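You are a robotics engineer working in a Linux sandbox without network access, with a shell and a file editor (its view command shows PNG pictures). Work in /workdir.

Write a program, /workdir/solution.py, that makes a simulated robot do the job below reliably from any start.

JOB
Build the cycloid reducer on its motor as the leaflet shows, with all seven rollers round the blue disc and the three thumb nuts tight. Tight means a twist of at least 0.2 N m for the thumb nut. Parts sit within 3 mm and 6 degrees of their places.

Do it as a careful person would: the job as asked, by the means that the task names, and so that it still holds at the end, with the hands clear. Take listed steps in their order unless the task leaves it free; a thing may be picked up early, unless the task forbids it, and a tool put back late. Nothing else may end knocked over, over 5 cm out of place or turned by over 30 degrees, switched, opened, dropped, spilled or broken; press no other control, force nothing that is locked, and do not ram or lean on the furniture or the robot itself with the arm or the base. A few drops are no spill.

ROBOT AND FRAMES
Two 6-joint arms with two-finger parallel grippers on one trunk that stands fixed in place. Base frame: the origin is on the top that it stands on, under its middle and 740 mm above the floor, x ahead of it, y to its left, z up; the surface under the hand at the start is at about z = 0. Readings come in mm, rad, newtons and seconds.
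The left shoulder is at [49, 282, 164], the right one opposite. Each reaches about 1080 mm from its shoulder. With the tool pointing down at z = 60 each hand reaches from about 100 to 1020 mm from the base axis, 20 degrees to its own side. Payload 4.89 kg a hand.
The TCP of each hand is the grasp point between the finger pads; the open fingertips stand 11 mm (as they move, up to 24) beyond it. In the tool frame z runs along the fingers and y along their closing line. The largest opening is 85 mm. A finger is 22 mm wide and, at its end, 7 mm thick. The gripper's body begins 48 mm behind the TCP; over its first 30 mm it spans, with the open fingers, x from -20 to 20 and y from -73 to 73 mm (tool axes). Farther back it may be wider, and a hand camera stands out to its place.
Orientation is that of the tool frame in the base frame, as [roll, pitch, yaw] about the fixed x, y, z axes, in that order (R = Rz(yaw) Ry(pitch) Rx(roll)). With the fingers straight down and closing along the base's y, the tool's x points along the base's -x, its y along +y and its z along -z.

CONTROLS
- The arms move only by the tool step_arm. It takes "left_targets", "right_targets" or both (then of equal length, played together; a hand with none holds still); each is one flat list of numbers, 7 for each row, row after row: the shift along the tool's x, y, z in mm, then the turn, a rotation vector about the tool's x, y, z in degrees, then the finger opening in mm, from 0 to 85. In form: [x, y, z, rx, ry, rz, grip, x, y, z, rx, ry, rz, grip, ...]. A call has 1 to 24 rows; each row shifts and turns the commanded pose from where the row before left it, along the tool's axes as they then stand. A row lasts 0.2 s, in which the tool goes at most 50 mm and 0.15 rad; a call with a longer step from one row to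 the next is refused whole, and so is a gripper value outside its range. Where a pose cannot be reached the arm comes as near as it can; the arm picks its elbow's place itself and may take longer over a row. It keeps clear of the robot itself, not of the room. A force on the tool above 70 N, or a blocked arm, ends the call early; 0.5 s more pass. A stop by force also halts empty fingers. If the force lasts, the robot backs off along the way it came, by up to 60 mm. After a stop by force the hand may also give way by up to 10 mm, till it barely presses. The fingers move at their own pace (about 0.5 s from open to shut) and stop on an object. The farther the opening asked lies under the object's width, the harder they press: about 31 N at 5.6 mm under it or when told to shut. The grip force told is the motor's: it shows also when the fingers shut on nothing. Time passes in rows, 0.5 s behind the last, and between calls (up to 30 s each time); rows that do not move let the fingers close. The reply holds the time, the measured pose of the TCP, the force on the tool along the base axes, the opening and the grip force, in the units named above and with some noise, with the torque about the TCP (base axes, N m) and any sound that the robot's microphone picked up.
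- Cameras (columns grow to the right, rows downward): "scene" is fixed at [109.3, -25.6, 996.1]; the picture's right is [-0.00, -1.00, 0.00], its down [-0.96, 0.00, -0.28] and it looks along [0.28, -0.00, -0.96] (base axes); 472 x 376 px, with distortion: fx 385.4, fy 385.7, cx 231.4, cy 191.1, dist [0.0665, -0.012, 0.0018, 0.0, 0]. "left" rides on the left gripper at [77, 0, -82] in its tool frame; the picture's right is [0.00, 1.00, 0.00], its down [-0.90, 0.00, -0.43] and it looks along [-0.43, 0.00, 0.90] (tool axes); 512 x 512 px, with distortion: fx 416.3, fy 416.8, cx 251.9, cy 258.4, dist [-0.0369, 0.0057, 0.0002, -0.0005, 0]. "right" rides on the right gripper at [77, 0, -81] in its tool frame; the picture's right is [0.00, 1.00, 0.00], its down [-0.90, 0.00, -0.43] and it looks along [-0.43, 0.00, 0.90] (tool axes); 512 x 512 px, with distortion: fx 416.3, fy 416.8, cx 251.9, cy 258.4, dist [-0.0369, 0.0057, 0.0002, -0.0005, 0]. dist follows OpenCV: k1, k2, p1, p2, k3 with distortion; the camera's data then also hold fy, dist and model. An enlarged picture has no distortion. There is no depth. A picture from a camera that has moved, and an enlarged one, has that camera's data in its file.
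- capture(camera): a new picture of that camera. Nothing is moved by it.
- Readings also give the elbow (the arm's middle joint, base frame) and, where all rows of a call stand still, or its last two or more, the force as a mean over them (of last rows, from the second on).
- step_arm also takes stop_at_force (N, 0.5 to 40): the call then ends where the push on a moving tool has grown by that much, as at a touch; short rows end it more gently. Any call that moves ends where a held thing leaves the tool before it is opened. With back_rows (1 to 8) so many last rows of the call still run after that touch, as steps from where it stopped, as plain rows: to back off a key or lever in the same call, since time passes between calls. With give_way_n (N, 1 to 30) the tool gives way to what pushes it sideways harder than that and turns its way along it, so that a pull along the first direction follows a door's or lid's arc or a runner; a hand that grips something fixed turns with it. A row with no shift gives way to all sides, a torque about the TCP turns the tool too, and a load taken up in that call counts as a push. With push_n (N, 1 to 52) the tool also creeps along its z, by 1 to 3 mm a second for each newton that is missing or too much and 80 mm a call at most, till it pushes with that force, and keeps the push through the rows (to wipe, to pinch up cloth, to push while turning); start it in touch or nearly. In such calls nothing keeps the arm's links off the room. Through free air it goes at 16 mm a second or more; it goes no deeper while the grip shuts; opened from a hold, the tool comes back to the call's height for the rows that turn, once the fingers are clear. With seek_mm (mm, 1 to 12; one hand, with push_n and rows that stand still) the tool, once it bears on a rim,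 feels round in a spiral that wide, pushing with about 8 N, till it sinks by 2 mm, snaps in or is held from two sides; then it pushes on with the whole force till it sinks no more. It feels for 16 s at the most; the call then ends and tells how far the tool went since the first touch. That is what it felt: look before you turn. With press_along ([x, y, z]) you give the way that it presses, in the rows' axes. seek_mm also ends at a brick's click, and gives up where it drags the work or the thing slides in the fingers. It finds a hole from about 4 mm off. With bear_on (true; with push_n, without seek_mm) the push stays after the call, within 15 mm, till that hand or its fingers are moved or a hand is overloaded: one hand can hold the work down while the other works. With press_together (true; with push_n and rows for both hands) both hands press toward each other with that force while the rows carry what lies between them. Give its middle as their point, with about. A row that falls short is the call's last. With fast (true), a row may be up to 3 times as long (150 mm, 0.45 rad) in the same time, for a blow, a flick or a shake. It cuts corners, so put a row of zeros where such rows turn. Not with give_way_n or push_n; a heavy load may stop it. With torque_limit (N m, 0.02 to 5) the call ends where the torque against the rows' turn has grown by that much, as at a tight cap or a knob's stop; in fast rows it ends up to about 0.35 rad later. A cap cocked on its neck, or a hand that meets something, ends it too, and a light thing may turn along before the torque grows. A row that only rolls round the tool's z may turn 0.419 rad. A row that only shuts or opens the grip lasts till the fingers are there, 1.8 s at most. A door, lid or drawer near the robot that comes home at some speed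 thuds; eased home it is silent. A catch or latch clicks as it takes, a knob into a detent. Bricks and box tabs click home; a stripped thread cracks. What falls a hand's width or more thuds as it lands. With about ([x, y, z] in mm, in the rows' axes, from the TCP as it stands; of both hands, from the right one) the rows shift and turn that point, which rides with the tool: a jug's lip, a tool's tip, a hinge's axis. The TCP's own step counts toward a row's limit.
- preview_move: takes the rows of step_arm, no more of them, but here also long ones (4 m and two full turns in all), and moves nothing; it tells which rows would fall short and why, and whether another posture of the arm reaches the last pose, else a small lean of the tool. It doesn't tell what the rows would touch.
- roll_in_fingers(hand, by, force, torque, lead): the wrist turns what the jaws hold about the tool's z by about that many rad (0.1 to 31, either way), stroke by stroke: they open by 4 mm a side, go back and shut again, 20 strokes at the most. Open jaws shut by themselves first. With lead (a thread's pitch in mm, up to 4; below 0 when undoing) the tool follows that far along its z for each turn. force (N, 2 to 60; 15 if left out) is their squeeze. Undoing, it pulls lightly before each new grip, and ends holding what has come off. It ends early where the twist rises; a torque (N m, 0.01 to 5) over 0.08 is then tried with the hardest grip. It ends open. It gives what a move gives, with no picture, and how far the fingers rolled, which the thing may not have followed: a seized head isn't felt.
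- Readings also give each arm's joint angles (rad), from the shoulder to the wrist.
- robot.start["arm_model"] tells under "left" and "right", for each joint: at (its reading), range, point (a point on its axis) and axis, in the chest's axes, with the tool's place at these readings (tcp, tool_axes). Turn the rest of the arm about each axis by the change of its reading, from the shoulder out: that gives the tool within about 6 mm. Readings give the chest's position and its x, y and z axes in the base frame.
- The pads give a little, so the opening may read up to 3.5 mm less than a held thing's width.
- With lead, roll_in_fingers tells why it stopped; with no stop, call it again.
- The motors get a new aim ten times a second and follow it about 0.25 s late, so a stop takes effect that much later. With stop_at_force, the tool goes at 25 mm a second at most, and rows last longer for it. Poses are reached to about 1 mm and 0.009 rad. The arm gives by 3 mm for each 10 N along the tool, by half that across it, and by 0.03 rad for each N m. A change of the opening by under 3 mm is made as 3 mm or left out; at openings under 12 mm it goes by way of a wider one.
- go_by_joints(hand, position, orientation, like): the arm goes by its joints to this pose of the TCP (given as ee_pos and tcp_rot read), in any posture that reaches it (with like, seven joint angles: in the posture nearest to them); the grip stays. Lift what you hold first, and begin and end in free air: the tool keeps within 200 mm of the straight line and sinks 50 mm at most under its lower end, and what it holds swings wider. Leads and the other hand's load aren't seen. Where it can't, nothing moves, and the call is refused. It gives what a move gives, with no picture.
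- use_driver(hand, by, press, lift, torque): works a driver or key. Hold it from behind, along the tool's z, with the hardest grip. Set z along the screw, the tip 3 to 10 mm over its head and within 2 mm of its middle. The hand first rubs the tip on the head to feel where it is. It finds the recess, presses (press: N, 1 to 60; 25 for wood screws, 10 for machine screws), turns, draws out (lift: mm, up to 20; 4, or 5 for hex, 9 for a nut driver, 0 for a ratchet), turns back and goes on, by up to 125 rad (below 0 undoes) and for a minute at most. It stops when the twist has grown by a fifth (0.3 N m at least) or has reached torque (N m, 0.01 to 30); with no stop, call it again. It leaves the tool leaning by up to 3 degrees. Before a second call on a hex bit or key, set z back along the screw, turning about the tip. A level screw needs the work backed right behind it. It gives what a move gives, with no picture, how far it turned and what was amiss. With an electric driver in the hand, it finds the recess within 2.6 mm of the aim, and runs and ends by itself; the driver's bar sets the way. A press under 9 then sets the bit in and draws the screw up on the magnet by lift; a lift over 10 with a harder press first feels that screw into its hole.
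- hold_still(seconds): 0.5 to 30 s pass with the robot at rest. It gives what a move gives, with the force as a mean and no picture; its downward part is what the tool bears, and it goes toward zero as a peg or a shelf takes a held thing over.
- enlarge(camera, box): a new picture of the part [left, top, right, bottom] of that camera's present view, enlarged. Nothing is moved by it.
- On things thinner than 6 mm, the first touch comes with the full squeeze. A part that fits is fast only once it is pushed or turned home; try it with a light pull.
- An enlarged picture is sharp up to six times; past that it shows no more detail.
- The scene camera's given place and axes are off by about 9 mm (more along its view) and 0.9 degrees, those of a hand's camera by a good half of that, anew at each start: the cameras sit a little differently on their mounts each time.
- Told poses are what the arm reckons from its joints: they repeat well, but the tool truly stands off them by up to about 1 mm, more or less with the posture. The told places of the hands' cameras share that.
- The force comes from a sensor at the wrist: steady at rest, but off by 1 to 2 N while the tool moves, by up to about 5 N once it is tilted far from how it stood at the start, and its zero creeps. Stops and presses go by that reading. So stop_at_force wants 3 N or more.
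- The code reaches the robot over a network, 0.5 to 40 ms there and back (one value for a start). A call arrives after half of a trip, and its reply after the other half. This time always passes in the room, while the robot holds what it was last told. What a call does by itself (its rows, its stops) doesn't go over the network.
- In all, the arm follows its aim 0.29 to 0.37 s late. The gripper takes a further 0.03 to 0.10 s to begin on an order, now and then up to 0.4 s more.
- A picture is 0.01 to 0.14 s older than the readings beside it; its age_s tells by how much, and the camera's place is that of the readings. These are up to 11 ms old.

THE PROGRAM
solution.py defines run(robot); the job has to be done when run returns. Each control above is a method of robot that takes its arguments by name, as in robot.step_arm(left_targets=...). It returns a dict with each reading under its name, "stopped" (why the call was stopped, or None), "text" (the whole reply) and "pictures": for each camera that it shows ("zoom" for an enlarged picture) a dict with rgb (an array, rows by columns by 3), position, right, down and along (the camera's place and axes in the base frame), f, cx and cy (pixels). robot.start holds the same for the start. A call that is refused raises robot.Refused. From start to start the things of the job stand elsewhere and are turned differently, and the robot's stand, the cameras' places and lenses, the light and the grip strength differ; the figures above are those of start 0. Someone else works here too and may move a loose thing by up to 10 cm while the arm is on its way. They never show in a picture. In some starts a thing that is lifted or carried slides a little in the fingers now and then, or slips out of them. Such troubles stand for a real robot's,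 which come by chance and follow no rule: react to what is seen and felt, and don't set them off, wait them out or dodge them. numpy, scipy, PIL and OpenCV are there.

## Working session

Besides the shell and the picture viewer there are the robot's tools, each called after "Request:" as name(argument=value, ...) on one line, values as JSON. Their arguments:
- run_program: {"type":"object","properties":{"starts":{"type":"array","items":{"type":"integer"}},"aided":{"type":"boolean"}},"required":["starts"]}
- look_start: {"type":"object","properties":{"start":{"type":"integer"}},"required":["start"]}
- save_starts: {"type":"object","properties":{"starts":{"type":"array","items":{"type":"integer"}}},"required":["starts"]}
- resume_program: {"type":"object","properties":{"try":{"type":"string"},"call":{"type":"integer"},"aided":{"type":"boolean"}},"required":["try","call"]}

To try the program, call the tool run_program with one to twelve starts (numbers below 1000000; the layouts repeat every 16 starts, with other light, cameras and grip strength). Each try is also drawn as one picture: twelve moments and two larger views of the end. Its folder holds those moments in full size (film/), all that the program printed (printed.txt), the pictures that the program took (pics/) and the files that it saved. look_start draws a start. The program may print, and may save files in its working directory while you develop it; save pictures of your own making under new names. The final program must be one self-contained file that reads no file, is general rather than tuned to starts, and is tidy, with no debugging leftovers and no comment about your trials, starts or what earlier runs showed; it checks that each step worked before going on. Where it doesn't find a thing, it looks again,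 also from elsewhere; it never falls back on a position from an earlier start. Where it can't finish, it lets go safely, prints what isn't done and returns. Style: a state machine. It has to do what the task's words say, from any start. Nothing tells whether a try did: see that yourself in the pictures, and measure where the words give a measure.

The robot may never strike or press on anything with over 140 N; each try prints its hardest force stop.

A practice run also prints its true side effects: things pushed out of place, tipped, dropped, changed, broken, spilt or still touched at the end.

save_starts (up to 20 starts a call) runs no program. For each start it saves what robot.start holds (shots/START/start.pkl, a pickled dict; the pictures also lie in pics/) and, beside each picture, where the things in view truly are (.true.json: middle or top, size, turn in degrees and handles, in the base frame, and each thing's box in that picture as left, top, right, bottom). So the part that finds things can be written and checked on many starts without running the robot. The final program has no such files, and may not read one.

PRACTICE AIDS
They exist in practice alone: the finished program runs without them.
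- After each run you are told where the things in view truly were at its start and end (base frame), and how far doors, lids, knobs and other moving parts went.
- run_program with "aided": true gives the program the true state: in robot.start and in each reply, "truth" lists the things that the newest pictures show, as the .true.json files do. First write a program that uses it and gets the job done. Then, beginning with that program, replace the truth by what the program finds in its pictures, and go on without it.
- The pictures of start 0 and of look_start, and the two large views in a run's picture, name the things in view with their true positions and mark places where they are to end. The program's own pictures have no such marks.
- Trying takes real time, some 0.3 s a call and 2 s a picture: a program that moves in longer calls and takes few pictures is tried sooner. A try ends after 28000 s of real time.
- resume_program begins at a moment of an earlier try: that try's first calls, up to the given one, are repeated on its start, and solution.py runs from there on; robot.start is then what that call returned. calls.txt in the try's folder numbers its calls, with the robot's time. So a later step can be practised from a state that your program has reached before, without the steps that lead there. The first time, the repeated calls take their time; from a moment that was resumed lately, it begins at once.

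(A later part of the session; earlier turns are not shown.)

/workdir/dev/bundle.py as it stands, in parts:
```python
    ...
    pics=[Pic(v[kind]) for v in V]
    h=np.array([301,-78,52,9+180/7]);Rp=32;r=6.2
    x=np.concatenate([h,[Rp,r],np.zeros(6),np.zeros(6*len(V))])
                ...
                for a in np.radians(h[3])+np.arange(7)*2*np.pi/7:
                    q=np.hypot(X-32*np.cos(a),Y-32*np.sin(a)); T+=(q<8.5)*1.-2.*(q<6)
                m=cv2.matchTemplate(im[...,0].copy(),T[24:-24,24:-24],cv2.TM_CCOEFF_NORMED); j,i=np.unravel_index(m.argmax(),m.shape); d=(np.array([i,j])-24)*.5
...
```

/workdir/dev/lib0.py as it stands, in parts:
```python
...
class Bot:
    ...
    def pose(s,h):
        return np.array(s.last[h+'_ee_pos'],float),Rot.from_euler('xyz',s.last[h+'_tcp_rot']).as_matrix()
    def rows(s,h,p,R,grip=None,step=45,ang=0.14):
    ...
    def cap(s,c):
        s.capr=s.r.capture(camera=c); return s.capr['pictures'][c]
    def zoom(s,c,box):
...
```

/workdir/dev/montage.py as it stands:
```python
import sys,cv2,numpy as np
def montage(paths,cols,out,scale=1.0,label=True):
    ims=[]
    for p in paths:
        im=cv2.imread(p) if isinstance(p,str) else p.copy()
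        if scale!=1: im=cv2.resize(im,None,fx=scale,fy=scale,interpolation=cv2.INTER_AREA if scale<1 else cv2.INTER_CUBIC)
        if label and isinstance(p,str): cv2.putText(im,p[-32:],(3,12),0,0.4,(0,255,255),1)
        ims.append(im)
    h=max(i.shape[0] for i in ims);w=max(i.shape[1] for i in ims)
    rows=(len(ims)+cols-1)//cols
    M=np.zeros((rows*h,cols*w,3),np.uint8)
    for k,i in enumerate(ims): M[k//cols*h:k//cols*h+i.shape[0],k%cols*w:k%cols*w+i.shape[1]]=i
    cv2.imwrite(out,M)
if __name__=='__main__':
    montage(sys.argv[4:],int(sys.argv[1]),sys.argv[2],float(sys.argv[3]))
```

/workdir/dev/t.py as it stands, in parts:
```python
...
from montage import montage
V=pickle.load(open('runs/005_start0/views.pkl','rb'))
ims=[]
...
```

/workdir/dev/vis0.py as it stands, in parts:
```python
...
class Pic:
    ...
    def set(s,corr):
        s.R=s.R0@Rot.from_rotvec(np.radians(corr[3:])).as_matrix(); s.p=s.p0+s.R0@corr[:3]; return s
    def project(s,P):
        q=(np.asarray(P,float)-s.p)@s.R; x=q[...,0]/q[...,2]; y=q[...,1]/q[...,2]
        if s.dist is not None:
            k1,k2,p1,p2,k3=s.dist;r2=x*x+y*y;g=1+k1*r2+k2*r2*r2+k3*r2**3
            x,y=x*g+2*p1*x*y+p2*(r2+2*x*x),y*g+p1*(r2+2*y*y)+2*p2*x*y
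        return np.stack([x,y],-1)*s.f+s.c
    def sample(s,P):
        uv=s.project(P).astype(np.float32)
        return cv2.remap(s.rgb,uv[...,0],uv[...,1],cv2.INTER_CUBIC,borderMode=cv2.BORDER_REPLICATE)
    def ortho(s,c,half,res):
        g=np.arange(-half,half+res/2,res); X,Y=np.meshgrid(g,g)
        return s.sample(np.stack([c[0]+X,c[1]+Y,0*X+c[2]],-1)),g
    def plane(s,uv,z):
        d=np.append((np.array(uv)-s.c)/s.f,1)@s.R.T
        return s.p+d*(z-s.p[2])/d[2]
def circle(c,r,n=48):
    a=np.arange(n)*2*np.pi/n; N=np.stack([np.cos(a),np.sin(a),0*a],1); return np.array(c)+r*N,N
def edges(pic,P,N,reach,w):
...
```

View /workdir/dev/m1.png

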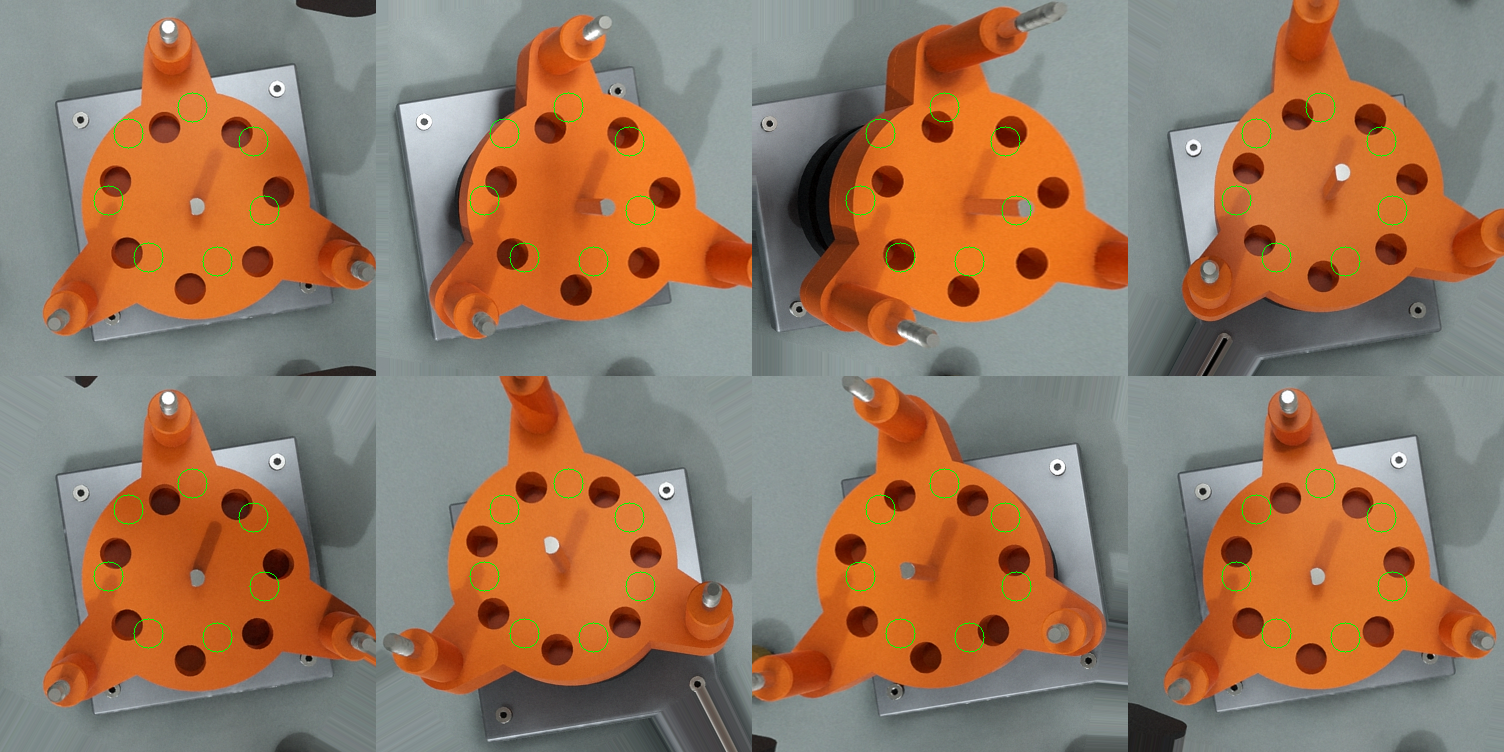

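```bash
cd /workdir; sed -i 's/h=np.array(\[301,-78,52,9+180\/7\]);Rp=32/h=np.array([303,-85,50,9.]);Rp=33.5/; s/X-32\*np.cos(a),Y-32\*np.sin(a)/X-33.5*np.cos(a),Y-33.5*np.sin(a)/; s/^    p,R=v.*/    pass/' dev/bundle.py; python3 dev/bundle.py
```

```text
zoom [302.642 -83.89   57.999   9.212  32.954   6.164   0.498  -1.64   -5.262  -0.059   0.15   -0.134] 0.0908845304657355
[[ 0.011 -0.039  0.502 -0.01  -0.024 -0.016]
 [ 0.206 -0.104  0.089 -0.021 -0.007 -0.011]
 [-0.01   0.135 -0.528 -0.007  0.006 -0.02 ]
 [ 0.112 -0.    -0.052 -0.015 -0.043 -0.007]
 [-0.018  0.152  0.406  0.002 -0.022  0.002]
 [-0.091 -0.068  0.173  0.029 -0.027 -0.012]
 [ 0.142  0.133 -0.014  0.017 -0.004  0.046]
 [-0.098 -0.121 -0.118  0.01   0.009  0.025]
 [-0.108  0.04  -0.2    0.007 -0.021 -0.251]
 [-0.301 -0.165  0.002 -0.028  0.002 -0.001]
 [ 0.007  0.08   0.009 -0.016  0.021 -0.011]
 [ 0.008  0.097 -0.083 -0.005  0.034  0.039]
 [ 0.027  0.046  0.02   0.061  0.055  0.019]
 [ 0.08  -0.201 -0.122 -0.005  0.031  0.017]]
[0.125 0.129 0.424 0.097 0.238 0.045 0.228 0.217 1.558 0.024 0.056 0.089]
full [302.585 -83.869  58.123   9.311  32.935   6.088   0.248  -1.64   -5.254  -0.092   0.236  -0.224] 0.1638416716573291
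[[-0.061 -0.071  0.507  0.    -0.02  -0.027]
 [ 0.184 -0.071  0.089 -0.01   0.009 -0.003]
 [-0.023  0.117 -0.476 -0.001  0.013 -0.012]
 [ 0.088  0.014 -0.143 -0.018 -0.014  0.035]
 [ 0.012  0.129  0.512  0.003 -0.005  0.028]
 [-0.092 -0.034  0.215  0.012 -0.009 -0.016]
 [ 0.144  0.101  0.133  0.001 -0.003  0.071]
 [-0.076 -0.078 -0.111  0.014  0.004  0.008]
 [-0.109 -0.025 -0.133 -0.031 -0.012 -0.243]
 [-0.253 -0.093  0.003  0.003 -0.012 -0.04 ]
 [ 0.045  0.142 -0.04   0.004 -0.004  0.004]
 [ 0.008  0.085 -0.124 -0.008  0.019  0.033]
 [ 0.076  0.018 -0.003  0.024  0.021 -0.004]
 [ 0.039 -0.257 -0.229  0.004  0.014  0.004]]
[0.125 0.131 0.429 0.128 0.257 0.048 0.301 0.242 1.676 0.034 0.077 0.116]
```

```bash
cd /workdir; cat > dev/geo.py <<'E'
import sys; sys.path.insert(0,'dev')
from vis0 import *
from montage import montage
x=np.load('dev/x_zoom.npy')
V=pickle.load(open('runs/005_start0/views.pkl','rb'))
pics=[Pic(v['zoom'],x[6:12]+x[12+6*k:18+6*k]) for k,v in enumerate(V)]
def fitc(pics,c,r,w=None,reaches=(1.5,1,.6,.5),name='',fixz=False):
    y=np.array([*c,r],float)
    for reach in reaches:
        P,N=circle(y[:3],y[3]); use=[p for p in pics if ((p.project(P)>2)&(p.project(P)<510)).all()]
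        obs=[edges(p,P,N,reach,w) for p in use]
        def res(y):
            P,N=circle(y[:3],y[3]); return np.concatenate([((p.project(P)-o[0])*o[1]).sum(1) for p,o in zip(use,obs)]+[[(y[2]-c[2])*(100 if fixz else 0)]])
        s=optimize.least_squares(res,y,loss='cauchy',f_scale=.4); y=s.x
    print(name,y,len(use),'med px %.2f'%np.median(abs(s.fun))); return y
if __name__=='__main__':
  # sweep height for photo-consistency at the shaft and studs
  c=x[:2]
  y=fitc(pics,[*c,76],3,[0,0,-1],name='shaft')
  y=fitc(pics,[*c,58],45,None,reaches=(3,1,.6),name='plate')
  for a in (99.2,219.2,339.2):
    q=c+62*np.array([np.cos(np.radians(a)),np.sin(np.radians(a))])
    ims=[]
    for z in (76,78,80,82,90,92,93):
        o=np.array([p.ortho([*q,z],14,.15)[0] for p in pics]); ims.append(np.clip(np.median(o,0),0,255).astype(np.uint8)[::-1,:,::-1].copy())
    if a==99.2: allims=[]
    allims+=ims
  for z in (70,72,73,74,75,76,78):
        o=np.array([p.ortho([*c,z],14,.15)[0] for p in pics]); allims.append(np.clip(np.median(o,0),0,255).astype(np.uint8)[::-1,:,::-1].copy())
  montage(allims,7,'dev/m1.png')
E
python3 dev/geo.py
```

```text
shaft [302.752 -83.864  75.995   2.975] 14 med px 0.37
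plate [302.637 -83.889  57.971  44.888] 14 med px 0.27
```

View /workdir/dev/m1.png

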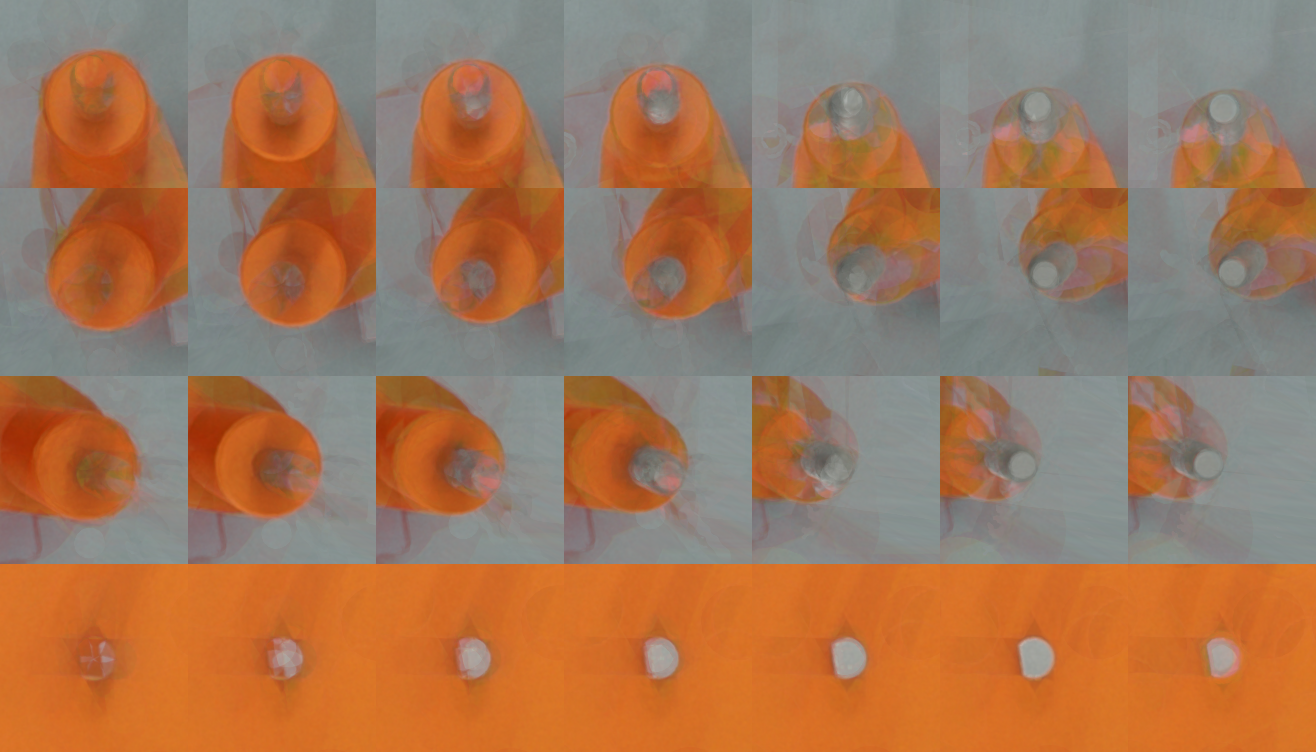

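```bash
cd /workdir; cat > dev/geo2.py <<'E'
import sys; sys.path.insert(0,'dev')
from geo import *
c=x[:2]
for a in (99.2,219.2,339.2):
    q=c+60*np.array([np.cos(np.radians(a)),np.sin(np.radians(a))])
    y=fitc(pics,[*q,92.5],2.2,None,reaches=(.8,.5,.5),name='stud'); d=y[:2]-c; print('   ',np.hypot(*d),np.degrees(np.arctan2(d[1],d[0])))
corr=x[6:12]
L=lambda n,k=corr:Pic(pickle.load(open('runs/004_start0/%s.pkl'%n,'rb')),k)
ims=[]
def show(n,c,half,k=corr,gain=1):
    im,g=L(n,k).ortho(c,half,half/200); im=np.clip(im*gain,0,255).astype(np.uint8)[::-1,:,::-1].copy()
    st=1 if half<16 else 5
    for t in np.arange(-int(half/st)*st,half,st):
        u=int(round(200+t*200/half)); l=8 if t%(5*st)==0 else 3
        cv2.line(im,(u,200-l),(u,200+l),(0,255,0)); cv2.line(im,(200-l,u),(200+l,u),(0,255,0))
    cv2.putText(im,n+str(c),(3,12),0,.45,(0,255,255)); ims.append(im)
show('cam_top',[92,-222,12],10); show('cbear_top',[555,-180,12],14); show('disc_top',[403,-321,10],32); show('obear_top',[297,-319,12],21)
show('nut_top',[351,-188,14],15); show('flange_top',[116,-118,40],15); show('flange_top',[116,-118,13],28); show('flange_obl',[116,-118,0],30)
show('cover_top',[392,250,6],75,np.array([0,0,0,0,0,0.]),2.5); show('roller_top',[262,292,30],10,np.zeros(6)); show('shaft_top',[302.6,-83.9,76],5); show('cover_obl',[392,250,16],45,np.array([0,0,0,0,0,0.]),4)
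montage(ims,4,'dev/m1.png')
E
python3 dev/geo2.py
```

```text
stud [293.094 -24.733  92.512   2.044] 14 med px 0.20
    59.92246207562147 99.16876865226132
stud [ 256.235 -121.782   92.548    2.037] 14 med px 0.24
    59.91153600354792 -140.76780237581707
stud [ 358.691 -105.139   92.523    2.01 ] 13 med px 0.21
    59.94113421896723 -20.76285519719098
```

View /workdir/dev/m1.png

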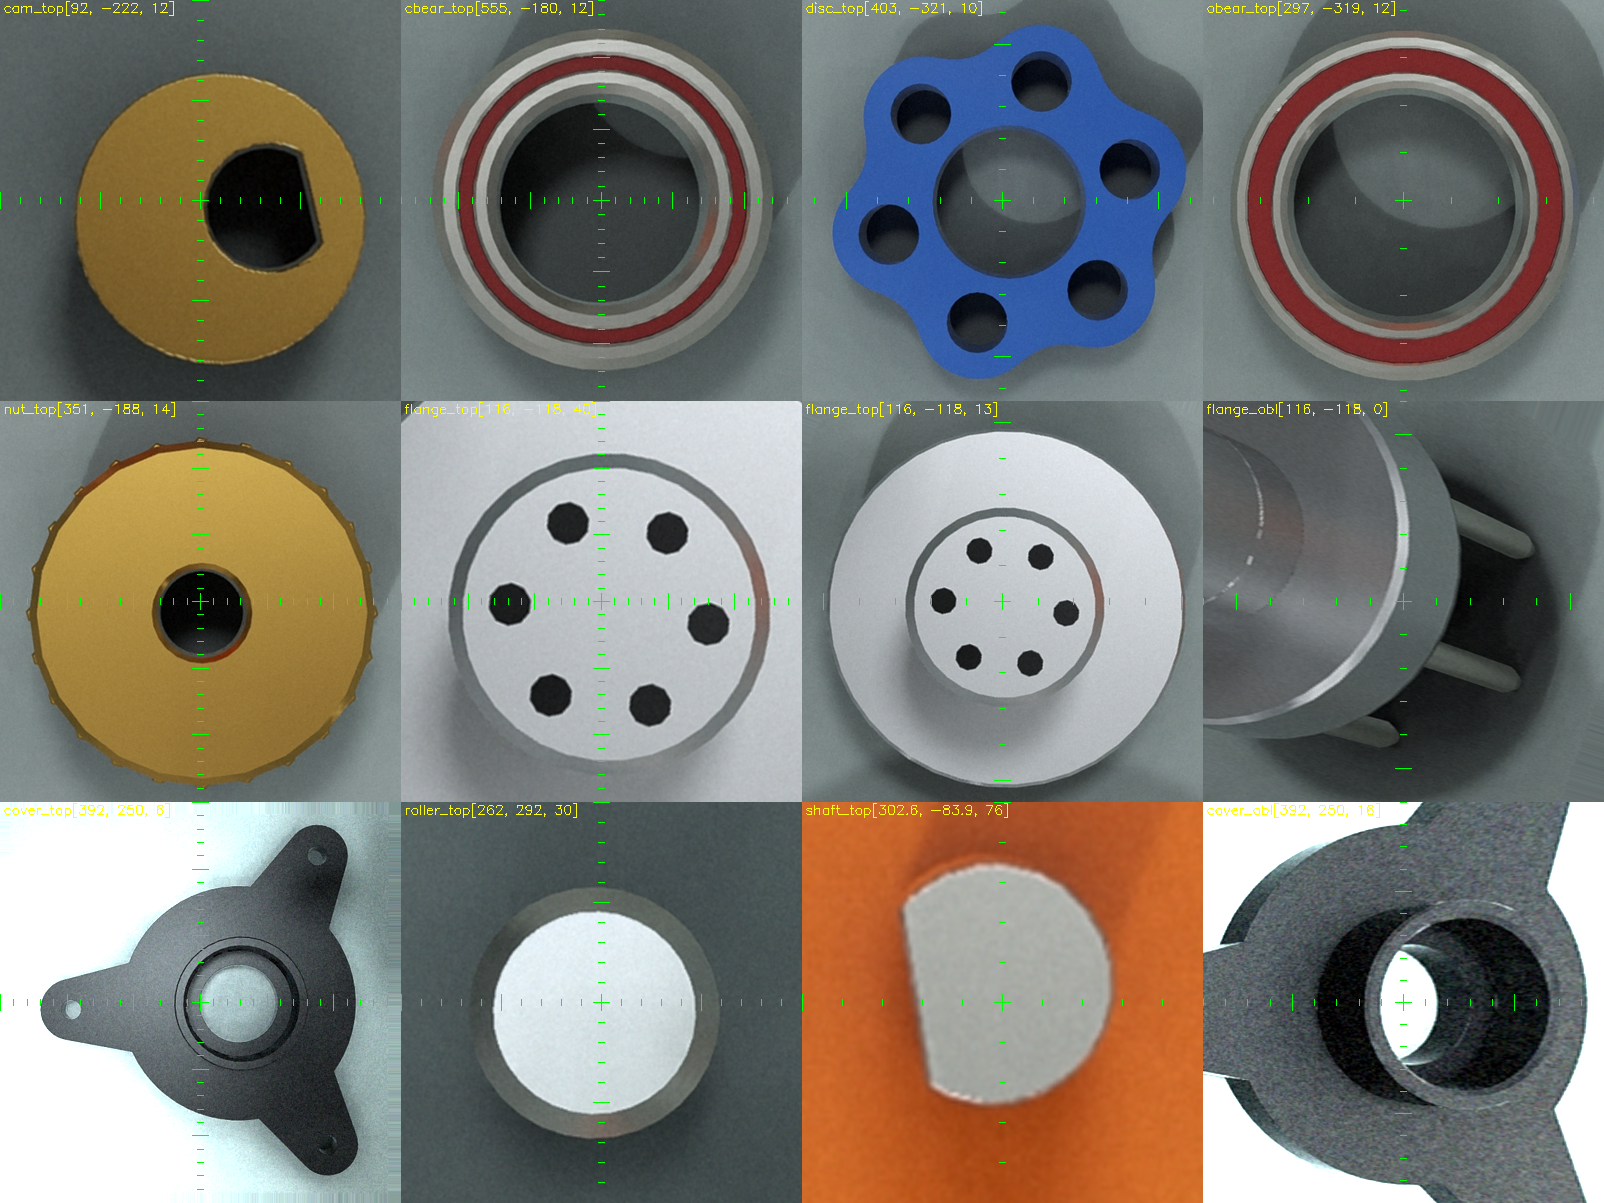

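```bash
cd /workdir; cat > dev/geo3.py <<'E'
import sys; sys.path.insert(0,'dev')
from geo import *
corr=x[6:12]
L=lambda n,k=corr:Pic(pickle.load(open('runs/004_start0/%s.pkl'%n,'rb')),k)
def radial(p,c,r0,r1):
    rs=np.arange(r0,r1,.05); a=np.linspace(0,2*np.pi,90,endpoint=False)
    P=np.array(c)+rs[None,:,None]*np.stack([np.cos(a),np.sin(a),0*a],1)[:,None]
    g=np.linalg.norm(ndimage.gaussian_filter1d(p.sample(P),1.5,axis=1,order=1),axis=2); g=np.median(g,0)
    print('   edges',[(round(rs[i],2),round(float(g[i]),1)) for i in range(1,len(g)-1) if g[i]>g[i-1] and g[i]>g[i+1] and g[i]>1])
p=L('cam_top'); y=fitc([p],[93,-223,12],7.2,[-1,0,1],name='cam',fixz=True); 
cc=y[:2]
a=np.radians(np.linspace(70,320,40)); N=np.stack([np.cos(a),np.sin(a),0*a],1); c=np.array([95.5,-222.4,12])
uv,n,b=edges(p,c+3.2*N,N,.6,[1,0,-1]); Q=np.array([p.plane(u,12) for u in uv])
s=optimize.least_squares(lambda y:np.hypot(*(Q[:,:2]-y[:2]).T)-y[2],[95.5,-222.4,3.2],loss='cauchy',f_scale=.05); d=s.x[:2]-cc; print(' hole',s.x,np.hypot(*d),np.degrees(np.arctan2(d[1],d[0])))
u=np.append(d/np.hypot(*d),0); v=np.cross([0,0,1],u); P=np.append(s.x[:2],12)+2.2*u+np.linspace(-1.7,1.7,9)[:,None]*v
uv,n,b=edges(p,P,np.tile(u,(9,1)),.6,[1,0,-1]); Q=np.array([p.plane(w,12) for w in uv]); print(' flat',(Q-np.append(s.x[:2],12))@u)
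p=L('shaft_top'); y=fitc([p],[302.4,-83.5,76],3,[0,0,-1],name='shaft',fixz=True,reaches=(.3,.2,.2))
u=-np.array([np.cos(np.radians(9.2)),np.sin(np.radians(9.2)),0]); v=np.cross([0,0,1],u); P=y[:3]+2*u+np.linspace(-1.7,1.7,9)[:,None]*v
uv,n,b=edges(p,P,np.tile(u,(9,1)),.6,[0,0,-1]); Q=np.array([p.plane(w,76) for w in uv]); print(' flat',(Q-y[:3])@u)
p=L('cbear_top'); y=fitc([p],[555,-180,12],10,[0,1,0],name='cbear',fixz=True,reaches=(.5,.3)); radial(p,y[:3],6,13)
p=L('obear_top'); y=fitc([p],[297.2,-319.5,12],16.6,[0,1,0],name='obear',fixz=True,reaches=(.8,.3)); radial(p,y[:3],10,20)
p=L('nut_top'); y=fitc([p],[351.1,-188.9,14],12.3,[-1,0,0],name='nut',fixz=True,reaches=(.8,.3)); radial(p,y[:3],2,14)
p=L('roller_top',np.zeros(6)); y=fitc([p],[261.7,291.5,30],5,[-1,0,0],name='roller',fixz=True,reaches=(.8,.3)); radial(p,y[:3],2,8)
p=L('disc_top'); y=fitc([p],[404.2,-321.3,10],12.2,[-1,0,1],name='disc',fixz=True,reaches=(.8,.3)); c=y[:3]
for a in 15+60*np.arange(6):
    z=fitc([p],c+20*np.array([np.cos(np.radians(a)),np.sin(np.radians(a)),0]),4.8,[-1,0,1],name=' h',fixz=True,reaches=(.8,.3)); d=z[:2]-c[:2]; print('     ',np.hypot(*d),np.degrees(np.arctan2(d[1],d[0])))
P,N=circle(c,26.5,360); uv,n,b=edges(p,P,N,4,[1,0,-1]); r=np.array([np.linalg.norm(p.plane(w,10)-c) for w in uv]); print(np.median(r.reshape(6,60),0)[::3])
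p=L('flange_top'); y=fitc([p],[116.6,-118.5,40],11,[-1,0,0],name='flange',fixz=True,reaches=(.5,.3)); radial(p,y[:3],9,14); c=y[:3]
z=fitc([p],c+7.5*np.array([np.cos(-.1),np.sin(-.1),0]),1.6,[1,0,0],name=' h',fixz=True,reaches=(.8,.3)); d=z[:2]-c[:2]; print('     ',np.hypot(*d),np.degrees(np.arctan2(d[1],d[0])))
po=L('flange_obl'); y=fitc([po],[116.6,-118.5,40],11,None,name='flange obl',fixz=True,reaches=(1.5,.5,.3)); c=y[:3]
im=po.rgb.astype(np.uint8)[...,::-1].copy(); im=cv2.resize(im,None,fx=2,fy=2)
def draw(im,p,c,r,col=(0,255,0)):
    for u in p.project(circle(c,r,60)[0]): cv2.circle(im,tuple(np.round(u*2+.5).astype(int)),1,col,-1)
for zz,r in ((39,12),(14,24.5),(13.5,25),(9,25),(14,12),(18,12)): draw(im,po,[*c[:2],zz],r)
for a in np.radians(-6+60*np.arange(6)): draw(im,po,[c[0]+20*np.cos(a),c[1]+20*np.sin(a),0],2,(0,0,255))
po=L('nut_obl'); y=fitc([po],[351,-188,14],12.3,None,name='nut obl',fixz=True,reaches=(1.5,.5,.3)); c=y[:3]
im2=cv2.resize(po.rgb.astype(np.uint8)[...,::-1].copy(),None,fx=2,fy=2)
for zz,r in ((14,12.3),(6,13),(0,8)): draw(im2,po,[*c[:2],zz],r)
montage([im,im2],2,'dev/m1.png',.8)
E
python3 dev/geo3.py
```

```text
cam [  92.982 -222.93    12.       7.245] 1 med px 0.21
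 hole [  95.414 -222.346    3.218] 2.500439017347641 13.496620758857448
 flat [2.244 2.238 2.244 2.252 2.254 2.247 2.27  2.24  2.253]
shaft [302.343 -83.438  76.      2.98 ] 1 med px 0.24
 flat [1.906 1.918 1.941 1.976 1.908 1.919 1.926 1.914 1.916]
cbear [ 555.087 -179.928   12.      10.115] 1 med px 0.15
   edges [(np.float64(6.85), 2.9), (np.float64(6.95), 1.9), (np.float64(7.15), 2.8), (np.float64(7.45), 7.2), (np.float64(8.15), 26.9), (np.float64(8.9), 27.1), (np.float64(10.15), 22.2), (np.float64(10.35), 21.5), (np.float64(10.65), 1.0), (np.float64(11.2), 24.0), (np.float64(11.95), 7.9), (np.float64(12.2), 1.0)]
obear [ 297.175 -319.554   12.      16.571] 1 med px 0.16
   edges [(np.float64(11.65), 13.0), (np.float64(12.35), 8.0), (np.float64(12.65), 1.2), (np.float64(12.8), 1.0), (np.float64(13.15), 16.3), (np.float64(13.9), 26.9), (np.float64(16.6), 22.2), (np.float64(16.8), 14.9), (np.float64(17.65), 16.6), (np.float64(18.35), 7.4)]
nut [ 351.118 -188.878   14.      12.313] 1 med px 1.08
   edges [(np.float64(2.25), 1.0), (np.float64(3.1), 23.1), (np.float64(3.35), 9.8), (np.float64(3.75), 28.2), (np.float64(12.35), 21.4), (np.float64(12.85), 13.8), (np.float64(13.2), 1.4)]
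roller [261.651 291.484  30.      5.056] 1 med px 0.07
   edges [(np.float64(2.25), 1.0), (np.float64(2.5), 1.1), (np.float64(2.7), 1.0), (np.float64(4.5), 1.0), (np.float64(5.05), 56.6), (np.float64(5.35), 1.2), (np.float64(5.5), 1.0), (np.float64(6.25), 10.1), (np.float64(7.0), 1.1), (np.float64(7.15), 1.1), (np.float64(7.4), 1.0), (np.float64(7.6), 1.1), (np.float64(7.75), 1.1)]
disc [ 404.088 -321.24    10.      12.232] 1 med px 0.16
 h [ 423.379 -316.051   10.       4.807] 1 med px 0.26
      19.976498796017474 15.055503608835988
 h [ 409.227 -301.941   10.       4.807] 1 med px 0.25
      19.971349620610685 75.08827534391897
 h [ 389.95  -307.154   10.       4.813] 1 med px 0.25
      19.957598544388006 135.10496882123914
 h [ 384.799 -326.443   10.       4.808] 1 med px 0.21
      19.978134374775067 -164.9035129762606
 h [ 398.941 -340.559   10.       4.798] 1 med px 0.24
      19.992473773408495 -104.91978256670242
 h [ 418.247 -335.352   10.       4.809] 1 med px 0.25
      19.990333179717958 -44.90475637068686
[26.89  27.657 28.25  28.638 28.878 28.959 28.889 28.66  28.272 27.696 26.929 26.018 25.145 24.501 24.118 23.995 24.106 24.47  25.098 25.97 ]
flange [ 116.568 -118.959   40.      10.964] 1 med px 0.09
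   edges [(np.float64(9.1), 1.1), (np.float64(10.7), 1.7), (np.float64(10.95), 35.3), (np.float64(11.25), 1.5), (np.float64(11.75), 1.3), (np.float64(12.05), 36.2), (np.float64(12.35), 1.5)]
 h [ 124.028 -119.708   40.       1.552] 1 med px 0.13
      7.497842954971593 -5.727548993750499
flange obl [ 116.174 -118.304   40.      10.973] 1 med px 0.13
nut obl [ 350.839 -188.98    14.      12.313] 1 med px 0.45
```

View /workdir/dev/m1.png

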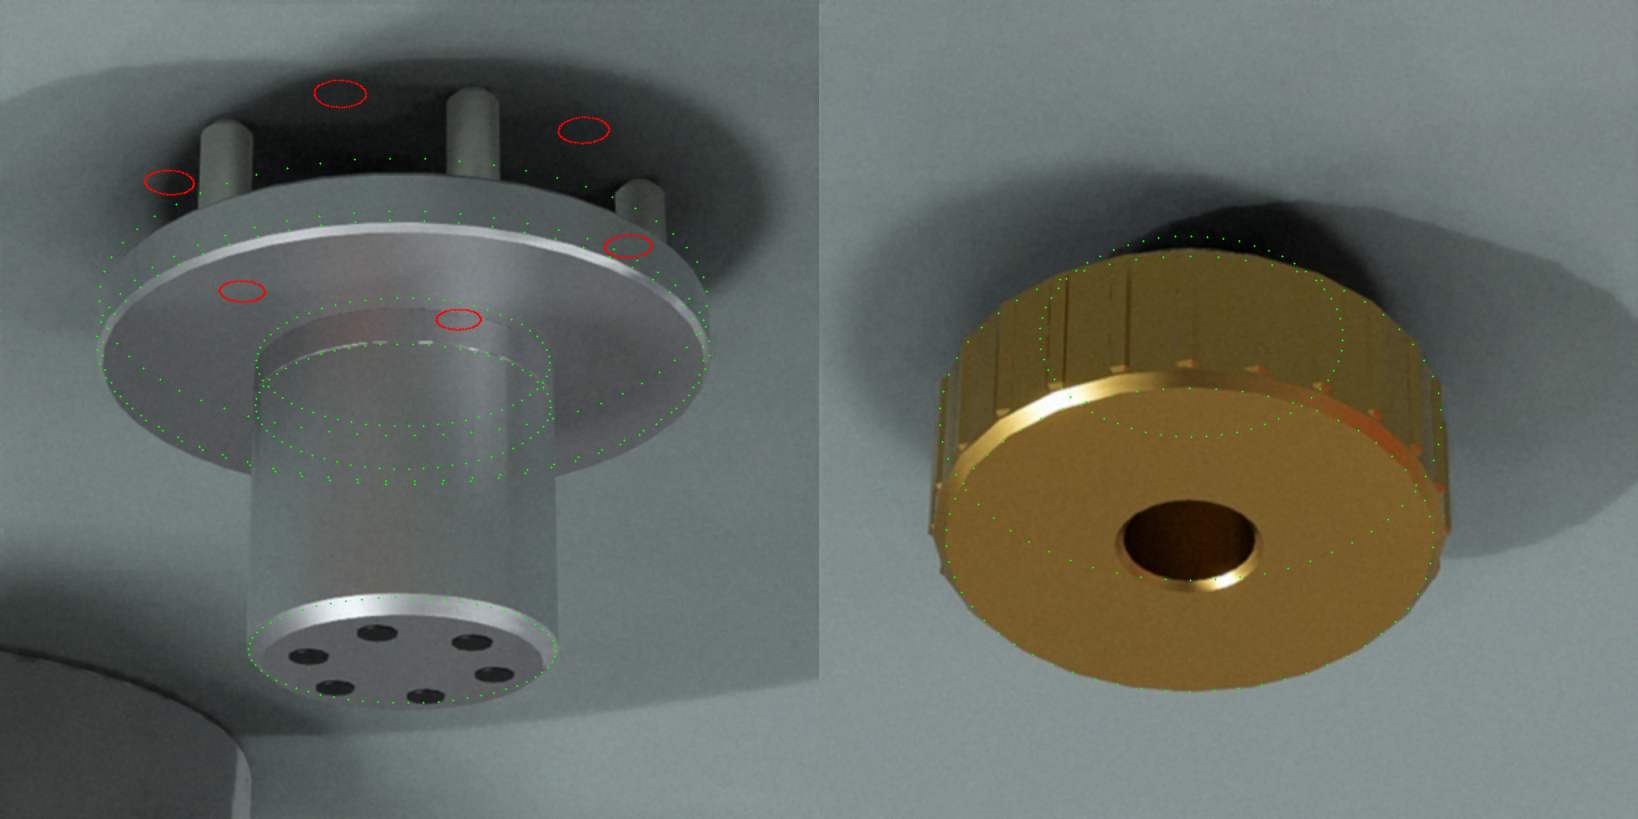

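```bash
cd /workdir; cat > dev/t.py <<'E'
import sys; sys.path.insert(0,'dev')
from vis0 import *
x=np.load('dev/x_zoom.npy')
V=pickle.load(open('runs/005_start0/views.pkl','rb'))
pics=[Pic(v['zoom'],x[6:12]+x[12+6*k:18+6*k]) for k,v in enumerate(V)]
def holes(h,Rp,r):
    L=[circle([h[0]+Rp*np.cos(a),h[1]+Rp*np.sin(a),h[2]],r,32) for a in np.radians(h[3])+np.arange(7)*2*np.pi/7]
    return np.vstack([l[0] for l in L]),np.vstack([l[1] for l in L])
P,N=holes(x[:4],x[4],x[5]); obs=[edges(p,P,N,.8,[1,0,0]) for p in pics]
M=Rot.from_rotvec(np.radians([-19.97,-19.97,88.37])).as_matrix()
for mode in ('told','tcp'):
    if mode=='tcp':
        for p,v in zip(pics,V): p.p0=v['pose'][0]+v['pose'][1]@[76.9,0,-81.5]; p.R0=v['pose'][1]@M
    def res(x):
        P,N=holes(x[:4],33,x[5]); out=[]
        for k,pic in enumerate(pics):
            pic.set(x[6:12]+x[12+6*k:18+6*k]); uv,n,b=obs[k]
            out.append(((pic.project(P)-uv)*n).sum(1)/.3)
        out.append((x[12:].reshape(-1,6)/[.3,.3,.3,.05,.05,.05]).ravel())
        return np.concatenate(out)
    s=optimize.least_squares(res,x,loss='soft_l1',x_scale='jac',max_nfev=15); y=s.x
    print(mode,y[:12]); e=y[12:].reshape(-1,6); print(e.std(0))
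    print(np.array([p.R0@a[:3] for p,a in zip(pics,e)]).T)
import glob
for n in sorted(glob.glob('shots/*/start.pkl'))[:6]:
    d=pickle.load(open(n,'rb'))
    for h in ('left','right'):
        R=Rot.from_euler('xyz',d[h+'_tcp_rot']).as_matrix(); p=Pic(d['pictures'][h]); print(h,R.T@(p.p-d[h+'_ee_pos']),np.degrees(Rot.from_matrix(M.T@R.T@p.R).as_rotvec()),p.f,p.c,end=' ')
    print()
import json
for s in range(16):
    for c in ('scene','left','right'):
        t=[x for x in json.load(open(f'shots/{s}/pics/000_{c}.true.json'))['things'] if 'leaf' in x['name']]
        if t: print(s,[(x['name'],x['centre'],x['size'],x['yaw']) for x in t]); break
E
python3 dev/t.py
```

```text
told [    302.639     -83.89       58.002       9.19  -539297.65        6.172       0.525      -1.652      -5.556      -0.062       0.143      -0.116]
[0.111 0.098 0.246 0.02  0.027 0.07 ]
[[-0.038 -0.022 -0.269 -0.081  0.069  0.048 -0.129  0.107  0.094 -0.148  0.054  0.011 -0.02   0.157]
 [-0.001  0.193 -0.004  0.023  0.116  0.067 -0.119  0.07  -0.142 -0.286 -0.062  0.008 -0.029  0.126]
 [-0.527 -0.119  0.458  0.015 -0.424 -0.195  0.066  0.132  0.154  0.004  0.036  0.074 -0.035  0.118]]
tcp [302.43  -83.743  57.896   9.184  32.954   6.172   0.485  -1.601  -5.353  -0.065   0.148  -0.129]
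[0.424 0.342 0.349 0.086 0.113 0.065]
[[ 0.459  0.222 -0.17   0.464  0.449  0.528  0.584  0.389  0.743  0.434  0.544  0.592  0.447  0.536]
 [-0.355 -0.129 -0.386 -0.422 -0.174 -0.303 -0.375 -0.252 -0.571 -0.428 -0.223 -0.428 -0.288 -0.183]
 [-0.17   0.426  0.816  0.176 -0.143  0.069  0.356  0.13   0.409 -0.173  0.037  0.152  0.095  0.13 ]]
left [ 77.     -0.305 -82.7  ] [ 0.043 -0.066  0.08 ] [416.3 416.8] [251.9 258.4] right [ 76.064  -0.603 -81.548] [-0.01   0.045  0.022] [416.3 416.8] [251.9 258.4] 
left [ 77.2    -0.397 -82.5  ] [-0.072 -0.105  0.001] [416.3 416.8] [251.9 258.4] right [ 75.537   0.136 -81.751] [-0.019 -0.002  0.005] [416.3 416.8] [251.9 258.4] 
left [ 76.535  -0.441 -82.352] [ 0.081  0.118 -0.072] [416.3 416.8] [251.9 258.4] right [ 76.263   1.078 -81.547] [ 0.031  0.069 -0.032] [416.3 416.8] [251.9 258.4] 
left [ 76.6     0.812 -82.5  ] [-0.047 -0.046  0.062] [416.3 416.8] [251.9 258.4] right [ 77.7     0.135 -81.1  ] [-0.052  0.021 -0.009] [416.3 416.8] [251.9 258.4] 
left [ 76.8    -0.694 -82.2  ] [-0.059 -0.067 -0.024] [416.3 416.8] [251.9 258.4] right [ 73.9     0.624 -78.2  ] [-0.083 -0.035 -0.055] [416.3 416.8] [251.9 258.4] 
left [ 76.5    -0.383 -82.1  ] [-0.067  0.065 -0.069] [416.3 416.8] [251.9 258.4] right [ 76.738   1.102 -81.453] [-0.032  0.095 -0.007] [416.3 416.8] [251.9 258.4] 
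2 [('reducer leaflet', [563.0, 104.0, 133.0], [420.0, 193.0, 265.0], -88.0)]
3 [('reducer leaflet', [618.0, 38.0, 133.0], [420.0, 193.0, 265.0], -92.0)]
4 [('reducer leaflet', [612.0, -16.0, 133.0], [420.0, 193.0, 265.0], -91.0)]
5 [('reducer leaflet', [605.0, -76.0, 133.0], [420.0, 193.0, 265.0], -90.0)]
9 [('reducer leaflet', [598.0, 34.0, 133.0], [420.0, 193.0, 265.0], -87.0)]
10 [('reducer leaflet', [597.0, 30.0, 133.0], [420.0, 193.0, 265.0], -90.0)]
11 [('reducer leaflet', [615.0, -12.0, 133.0], [420.0, 193.0, 265.0], -87.0)]
12 [('reducer leaflet', [580.0, -61.0, 133.0], [420.0, 193.0, 265.0], -89.0)]
14 [('reducer leaflet', [598.0, 64.0, 133.0], [420.0, 193.0, 265.0], -89.0)]
```

```bash
mkdir -p /workdir/src; cd /workdir; cat > src/a_core.py <<'E'
import cv2
import numpy as np
from scipy import ndimage, optimize
from scipy.spatial.transform import Rotation


# ---------------------------------------------------------------- poses (4 x 4, mm and degrees)

def pose(position=(0, 0, 0), rotation=np.eye(3)):
    matrix = np.eye(4)
    matrix[:3, :3], matrix[:3, 3] = rotation, position
    return matrix


def turn(x=0.0, y=0.0, z=0.0):
    return pose(rotation=Rotation.from_rotvec([x, y, z], degrees=True).as_matrix())


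def shift(x=0.0, y=0.0, z=0.0):
    return pose((x, y, z))


def upright(x, y, z, yaw):
    return shift(x, y, z) @ turn(z=yaw)


def nudge(six):
    return shift(*six[:3]) @ turn(*six[3:6])


def inverse(matrix):
    return np.linalg.inv(matrix)


def apply(matrix, points):
    return np.asarray(points, float) @ matrix[:3, :3].T + matrix[:3, 3]


def rotvec(matrix):
    return Rotation.from_matrix(matrix[:3, :3]).as_rotvec(degrees=True)


def bearing(vector):
    return np.degrees(np.arctan2(vector[1], vector[0]))


def yaw_of(matrix):
    return bearing(matrix[:, 0])


def wrap(angle, period=360.0):
    return (angle + period / 2) % period - period / 2


def polar(radius, angle, z=0.0):
    return np.array([radius * np.cos(np.radians(angle)), radius * np.sin(np.radians(angle)), z])


def apart(a, b):
    return float(np.hypot(a[0] - b[0], a[1] - b[1]))


DOWN = turn(y=180)
CAMERA_LEAN = 25.4
CAMERA_MOUNT = shift(76.9, 0, -81.9) @ turn(y=-CAMERA_LEAN) @ turn(z=90)


class Trouble(Exception):
    """A step did not work out."""


# ---------------------------------------------------------------- pictures

class Picture:
    """A camera picture that knows where it was taken from."""

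    def __init__(self, data, correction):
        self.rgb = data["rgb"].astype(np.float32)
        u, _, vt = np.linalg.svd(np.column_stack([data["right"], data["down"], data["along"]]))
        self.told = pose(data["position"], u @ vt)
        self.camera = self.told @ correction
        self.focal = np.array([data["f"], data.get("fy", data["f"])])
        self.middle = np.array([data["cx"], data["cy"]])
        self.distortion = data.get("dist")
        self.size = np.array(self.rgb.shape[1::-1])

    def project(self, points):
        local = (np.asarray(points, float) - self.camera[:3, 3]) @ self.camera[:3, :3]
        depth = np.maximum(local[..., 2], 1.0)
        x, y = np.clip(local[..., 0] / depth, -2, 2), np.clip(local[..., 1] / depth, -2, 2)
        if self.distortion is not None:
            k1, k2, p1, p2, k3 = self.distortion
            r2 = x * x + y * y
            gain = 1 + r2 * (k1 + r2 * (k2 + r2 * k3))
            x, y = (x * gain + 2 * p1 * x * y + p2 * (r2 + 2 * x * x),
                    y * gain + 2 * p2 * x * y + p1 * (r2 + 2 * y * y))
        return np.stack([x, y], -1) * self.focal + self.middle

    def shows(self, points, margin=2):
        pixels = self.project(points)
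        return ((pixels >= margin) & (pixels <= self.size - 1 - margin)).all(-1)

    def on_plane(self, pixels, z):
        """Where the rays of these pixels of an enlarged picture meet the height z."""
        flat = (np.asarray(pixels, float) - self.middle) / self.focal
        rays = np.concatenate([flat, np.ones_like(flat[..., :1])], -1) @ self.camera[:3, :3].T
        return self.camera[:3, 3] + rays * (z - self.camera[2, 3]) / rays[..., 2:]

    def colours(self, points):
        """The colours at a two-dimensional array of points."""
        pixels = self.project(points).astype(np.float32)
        return cv2.remap(self.rgb, pixels[..., 0], pixels[..., 1], cv2.INTER_LINEAR,
                         borderMode=cv2.BORDER_REPLICATE)

    def scale(self, point):
        """Millimetres per pixel at a point."""
        return np.linalg.norm(point - self.camera[:3, 3]) / self.focal[0]


# ---------------------------------------------------------------- hands

class Hand:
    """One arm with its gripper and camera."""

    WRIST_OFFSET, WRIST_LENGTH, ROLL_RANGE = 133.5, 242.0, 172.0

    def __init__(self, robot, name):
        self.robot, self.name = robot, name
        self.side = 1 if name == "left" else -1
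        self.base = np.array(robot.start["arm_model"][name]["point"][0][:2])
        self.correction = np.eye(4)
        self.bias = np.zeros(3)
        self.reading = robot.start
        self.aim = self.measured
        self.opening = float(np.clip(self.width, 0, 85))

    @property
    def measured(self):
        rotation = Rotation.from_euler("xyz", self.reading[self.name + "_tcp_rot"]).as_matrix()
        return pose(self.reading[self.name + "_ee_pos"] + self.bias, rotation)

    @property
    def width(self):
        return self.reading[self.name + "_grip_width"]

    @property
    def force(self):
        return np.array(self.reading[self.name + "_wrist_force"])

    def heading(self, tool):
        """The direction of the arm's plane when the tool is at this pose."""
        way = apply(tool, (0, 0, -self.WRIST_LENGTH))[:2] - self.base
        return bearing(way) + self.side * np.degrees(np.arcsin(min(1, self.WRIST_OFFSET / np.hypot(*way))))

    def roll(self, tool):
        """The last joint's share of the tool's yaw."""
        return wrap(bearing(tool[:, 1]) - 90 - self.heading(tool))

    def rows(self, poses, step, swing):
        """Rows that lead through the poses, turning the way that the wrist's range allows."""
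        rows, here = [], self.aim
        for goal in poses:
            start = here
            spin = self.roll(goal) - self.roll(start) + wrap(self.heading(goal) - self.heading(start))
            tilt = rotvec(inverse(start) @ turn(z=-spin) @ goal)
            way = goal[:3, 3] - start[:3, 3]
            count = int(np.ceil(max(1, np.linalg.norm(way) / step, (abs(spin) + np.linalg.norm(tilt)) / swing)))
            for part in np.arange(1, count + 1) / count:
                there = turn(z=spin * part) @ start @ turn(*tilt * part)
                there[:3, 3] = start[:3, 3] + way * part
                change = inverse(here) @ there
                rows.append([*change[:3, 3], *rotvec(change), self.opening])
                here = there
        return rows

    def targets(self, rows):
        return {self.name + "_targets": [float(value) for row in rows for value in row]}

    def can_go(self, *poses):
        if any(abs(self.roll(goal)) > self.ROLL_RANGE for goal in poses):
            return False
        try:
            reply = self.robot.preview_move(**self.targets(self.rows(poses, 1000, 90)))
        except self.robot.Refused:
            return False
        return "fall short" not in reply["text"]

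    def note(self, reply, aim=None):
        """Takes in a reply; the commanded pose is kept only where the tool has followed it."""
        self.reading = reply
        error = None if aim is None else inverse(aim) @ self.measured
        followed = error is not None and np.linalg.norm(error[:3, 3]) < 2.5 and np.linalg.norm(rotvec(error)) < 2
        if followed:
            self.aim = aim @ nudge(0.15 * np.concatenate([error[:3, 3], rotvec(error)]))
        else:
            self.aim = self.measured
        return followed

    def play(self, rows, **options):
        """Runs rows; tells whether the tool got to their end."""
        for first in range(0, len(rows), 24):
            batch, aim = rows[first:first + 24], self.aim
            for row in batch:
                aim = aim @ nudge(row)
            reply = self.robot.step_arm(**self.targets(batch), **options)
            if not self.note(reply, None if reply["stopped"] else aim) and (
                    reply["stopped"] or first + 24 >= len(rows)):
                return False
        return True

    def go(self, *poses, step=40.0, swing=8.0, **options):
        return self.play(self.rows(poses, step, swing) + [self.still()], **options)

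    def still(self):
        return [0, 0, 0, 0, 0, 0, self.opening]

    def grip(self, opening):
        self.opening = float(np.clip(opening, 0, 85))
        self.play([self.still()] * 3)

    def enlarge(self, box):
        data = self.robot.enlarge(camera=self.name, box=[int(round(edge)) for edge in box])["pictures"]["zoom"]
        picture = Picture(data, self.correction)
        bias = self.bias + (picture.told @ inverse(CAMERA_MOUNT))[:3, 3] - self.measured[:3, 3]
        self.aim[:3, 3] += bias - self.bias
        self.bias = bias
        return picture

    def look(self, point, radius):
        """An enlarged picture of what lies within the radius of the point."""
        lens = self.robot.start["pictures"][self.name]
        local = apply(inverse(self.measured @ CAMERA_MOUNT @ self.correction), point)
        size = lens["rgb"].shape[0]
        half = np.clip(1.05 * lens["f"] * radius * np.linalg.norm(local) / local[2] ** 2, size / 12, size / 2)
        middle = np.clip(lens["f"] * local[:2] / local[2] + (lens["cx"], lens["cy"]), half, size - half)
        return self.enlarge([*(middle - half), *(middle + half)])


def view_pose(point, distance, yaw, lean):
    """The tool's pose whose camera sees the point from that far, leaning that much from straight down."""
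    return upright(*point, yaw) @ turn(y=-lean) @ DOWN @ turn(z=90) @ shift(z=-distance) @ inverse(CAMERA_MOUNT)
E
python3 - <<'E'
exec(open('src/a_core.py').read())
np.set_printoptions(precision=3,suppress=True)
print(CAMERA_MOUNT, rotvec(CAMERA_MOUNT)); print(view_pose([300,0,0],200,0,25.4))
E
cat src/a_core.py > solution.py; cat >> solution.py <<'E'
import pickle
def run(robot):
    H={n:Hand(robot,n) for n in('left','right')}
    truth={}
    class Spy:
        def __getattr__(s,k):
            f=getattr(robot,k)
            if k!='enlarge': return f
            def g(**a):
                r=f(**a)
                for t in r.get('truth',[]): truth[(t['name'],tuple(t['centre']))]=t
                out.append((a['camera'],r['pictures']['zoom'])); return r
            return g
    out=[]
    for t in robot.start.get('truth',[]): truth[(t['name'],tuple(t['centre']))]=t
    for h in H.values():
        h.robot=Spy()
        h.go(shift(z=400-h.aim[2,3])@h.aim)
    park=lambda h: upright(430,h.side*480,400,0)@DOWN
    for h in H.values(): h.go(park(h))
    for h in H.values():
        s=h.side
        for x,y,yaw,lean in ((400,s*330,0,0),(400,s*40,0,0),(130,s*130,-s*100,10)):
            T=view_pose((x,y,0),480,yaw,lean); ok=h.can_go(T); print(h.name,x,y,ok, h.go(T) if ok else '', np.round(h.bias,1))
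            if ok:
                for box in ([0,0,270,270],[242,0,512,270],[0,242,270,512],[242,242,512,512]): h.enlarge(box)
        h.go(park(h))
    pickle.dump((out,list(truth.values())),open('survey.pkl','wb'))
E
```

```text
[[  0.     -0.903  -0.429  76.9  ]
 [  1.      0.      0.      0.   ]
 [  0.     -0.429   0.903 -81.9  ]
 [  0.      0.      0.      1.   ]] [-19.92 -19.92  88.39]
[[ -1.     -0.      0.    291.113]
 [  0.      1.      0.      0.   ]
 [ -0.      0.     -1.     98.767]
 [  0.      0.      0.      1.   ]]
```

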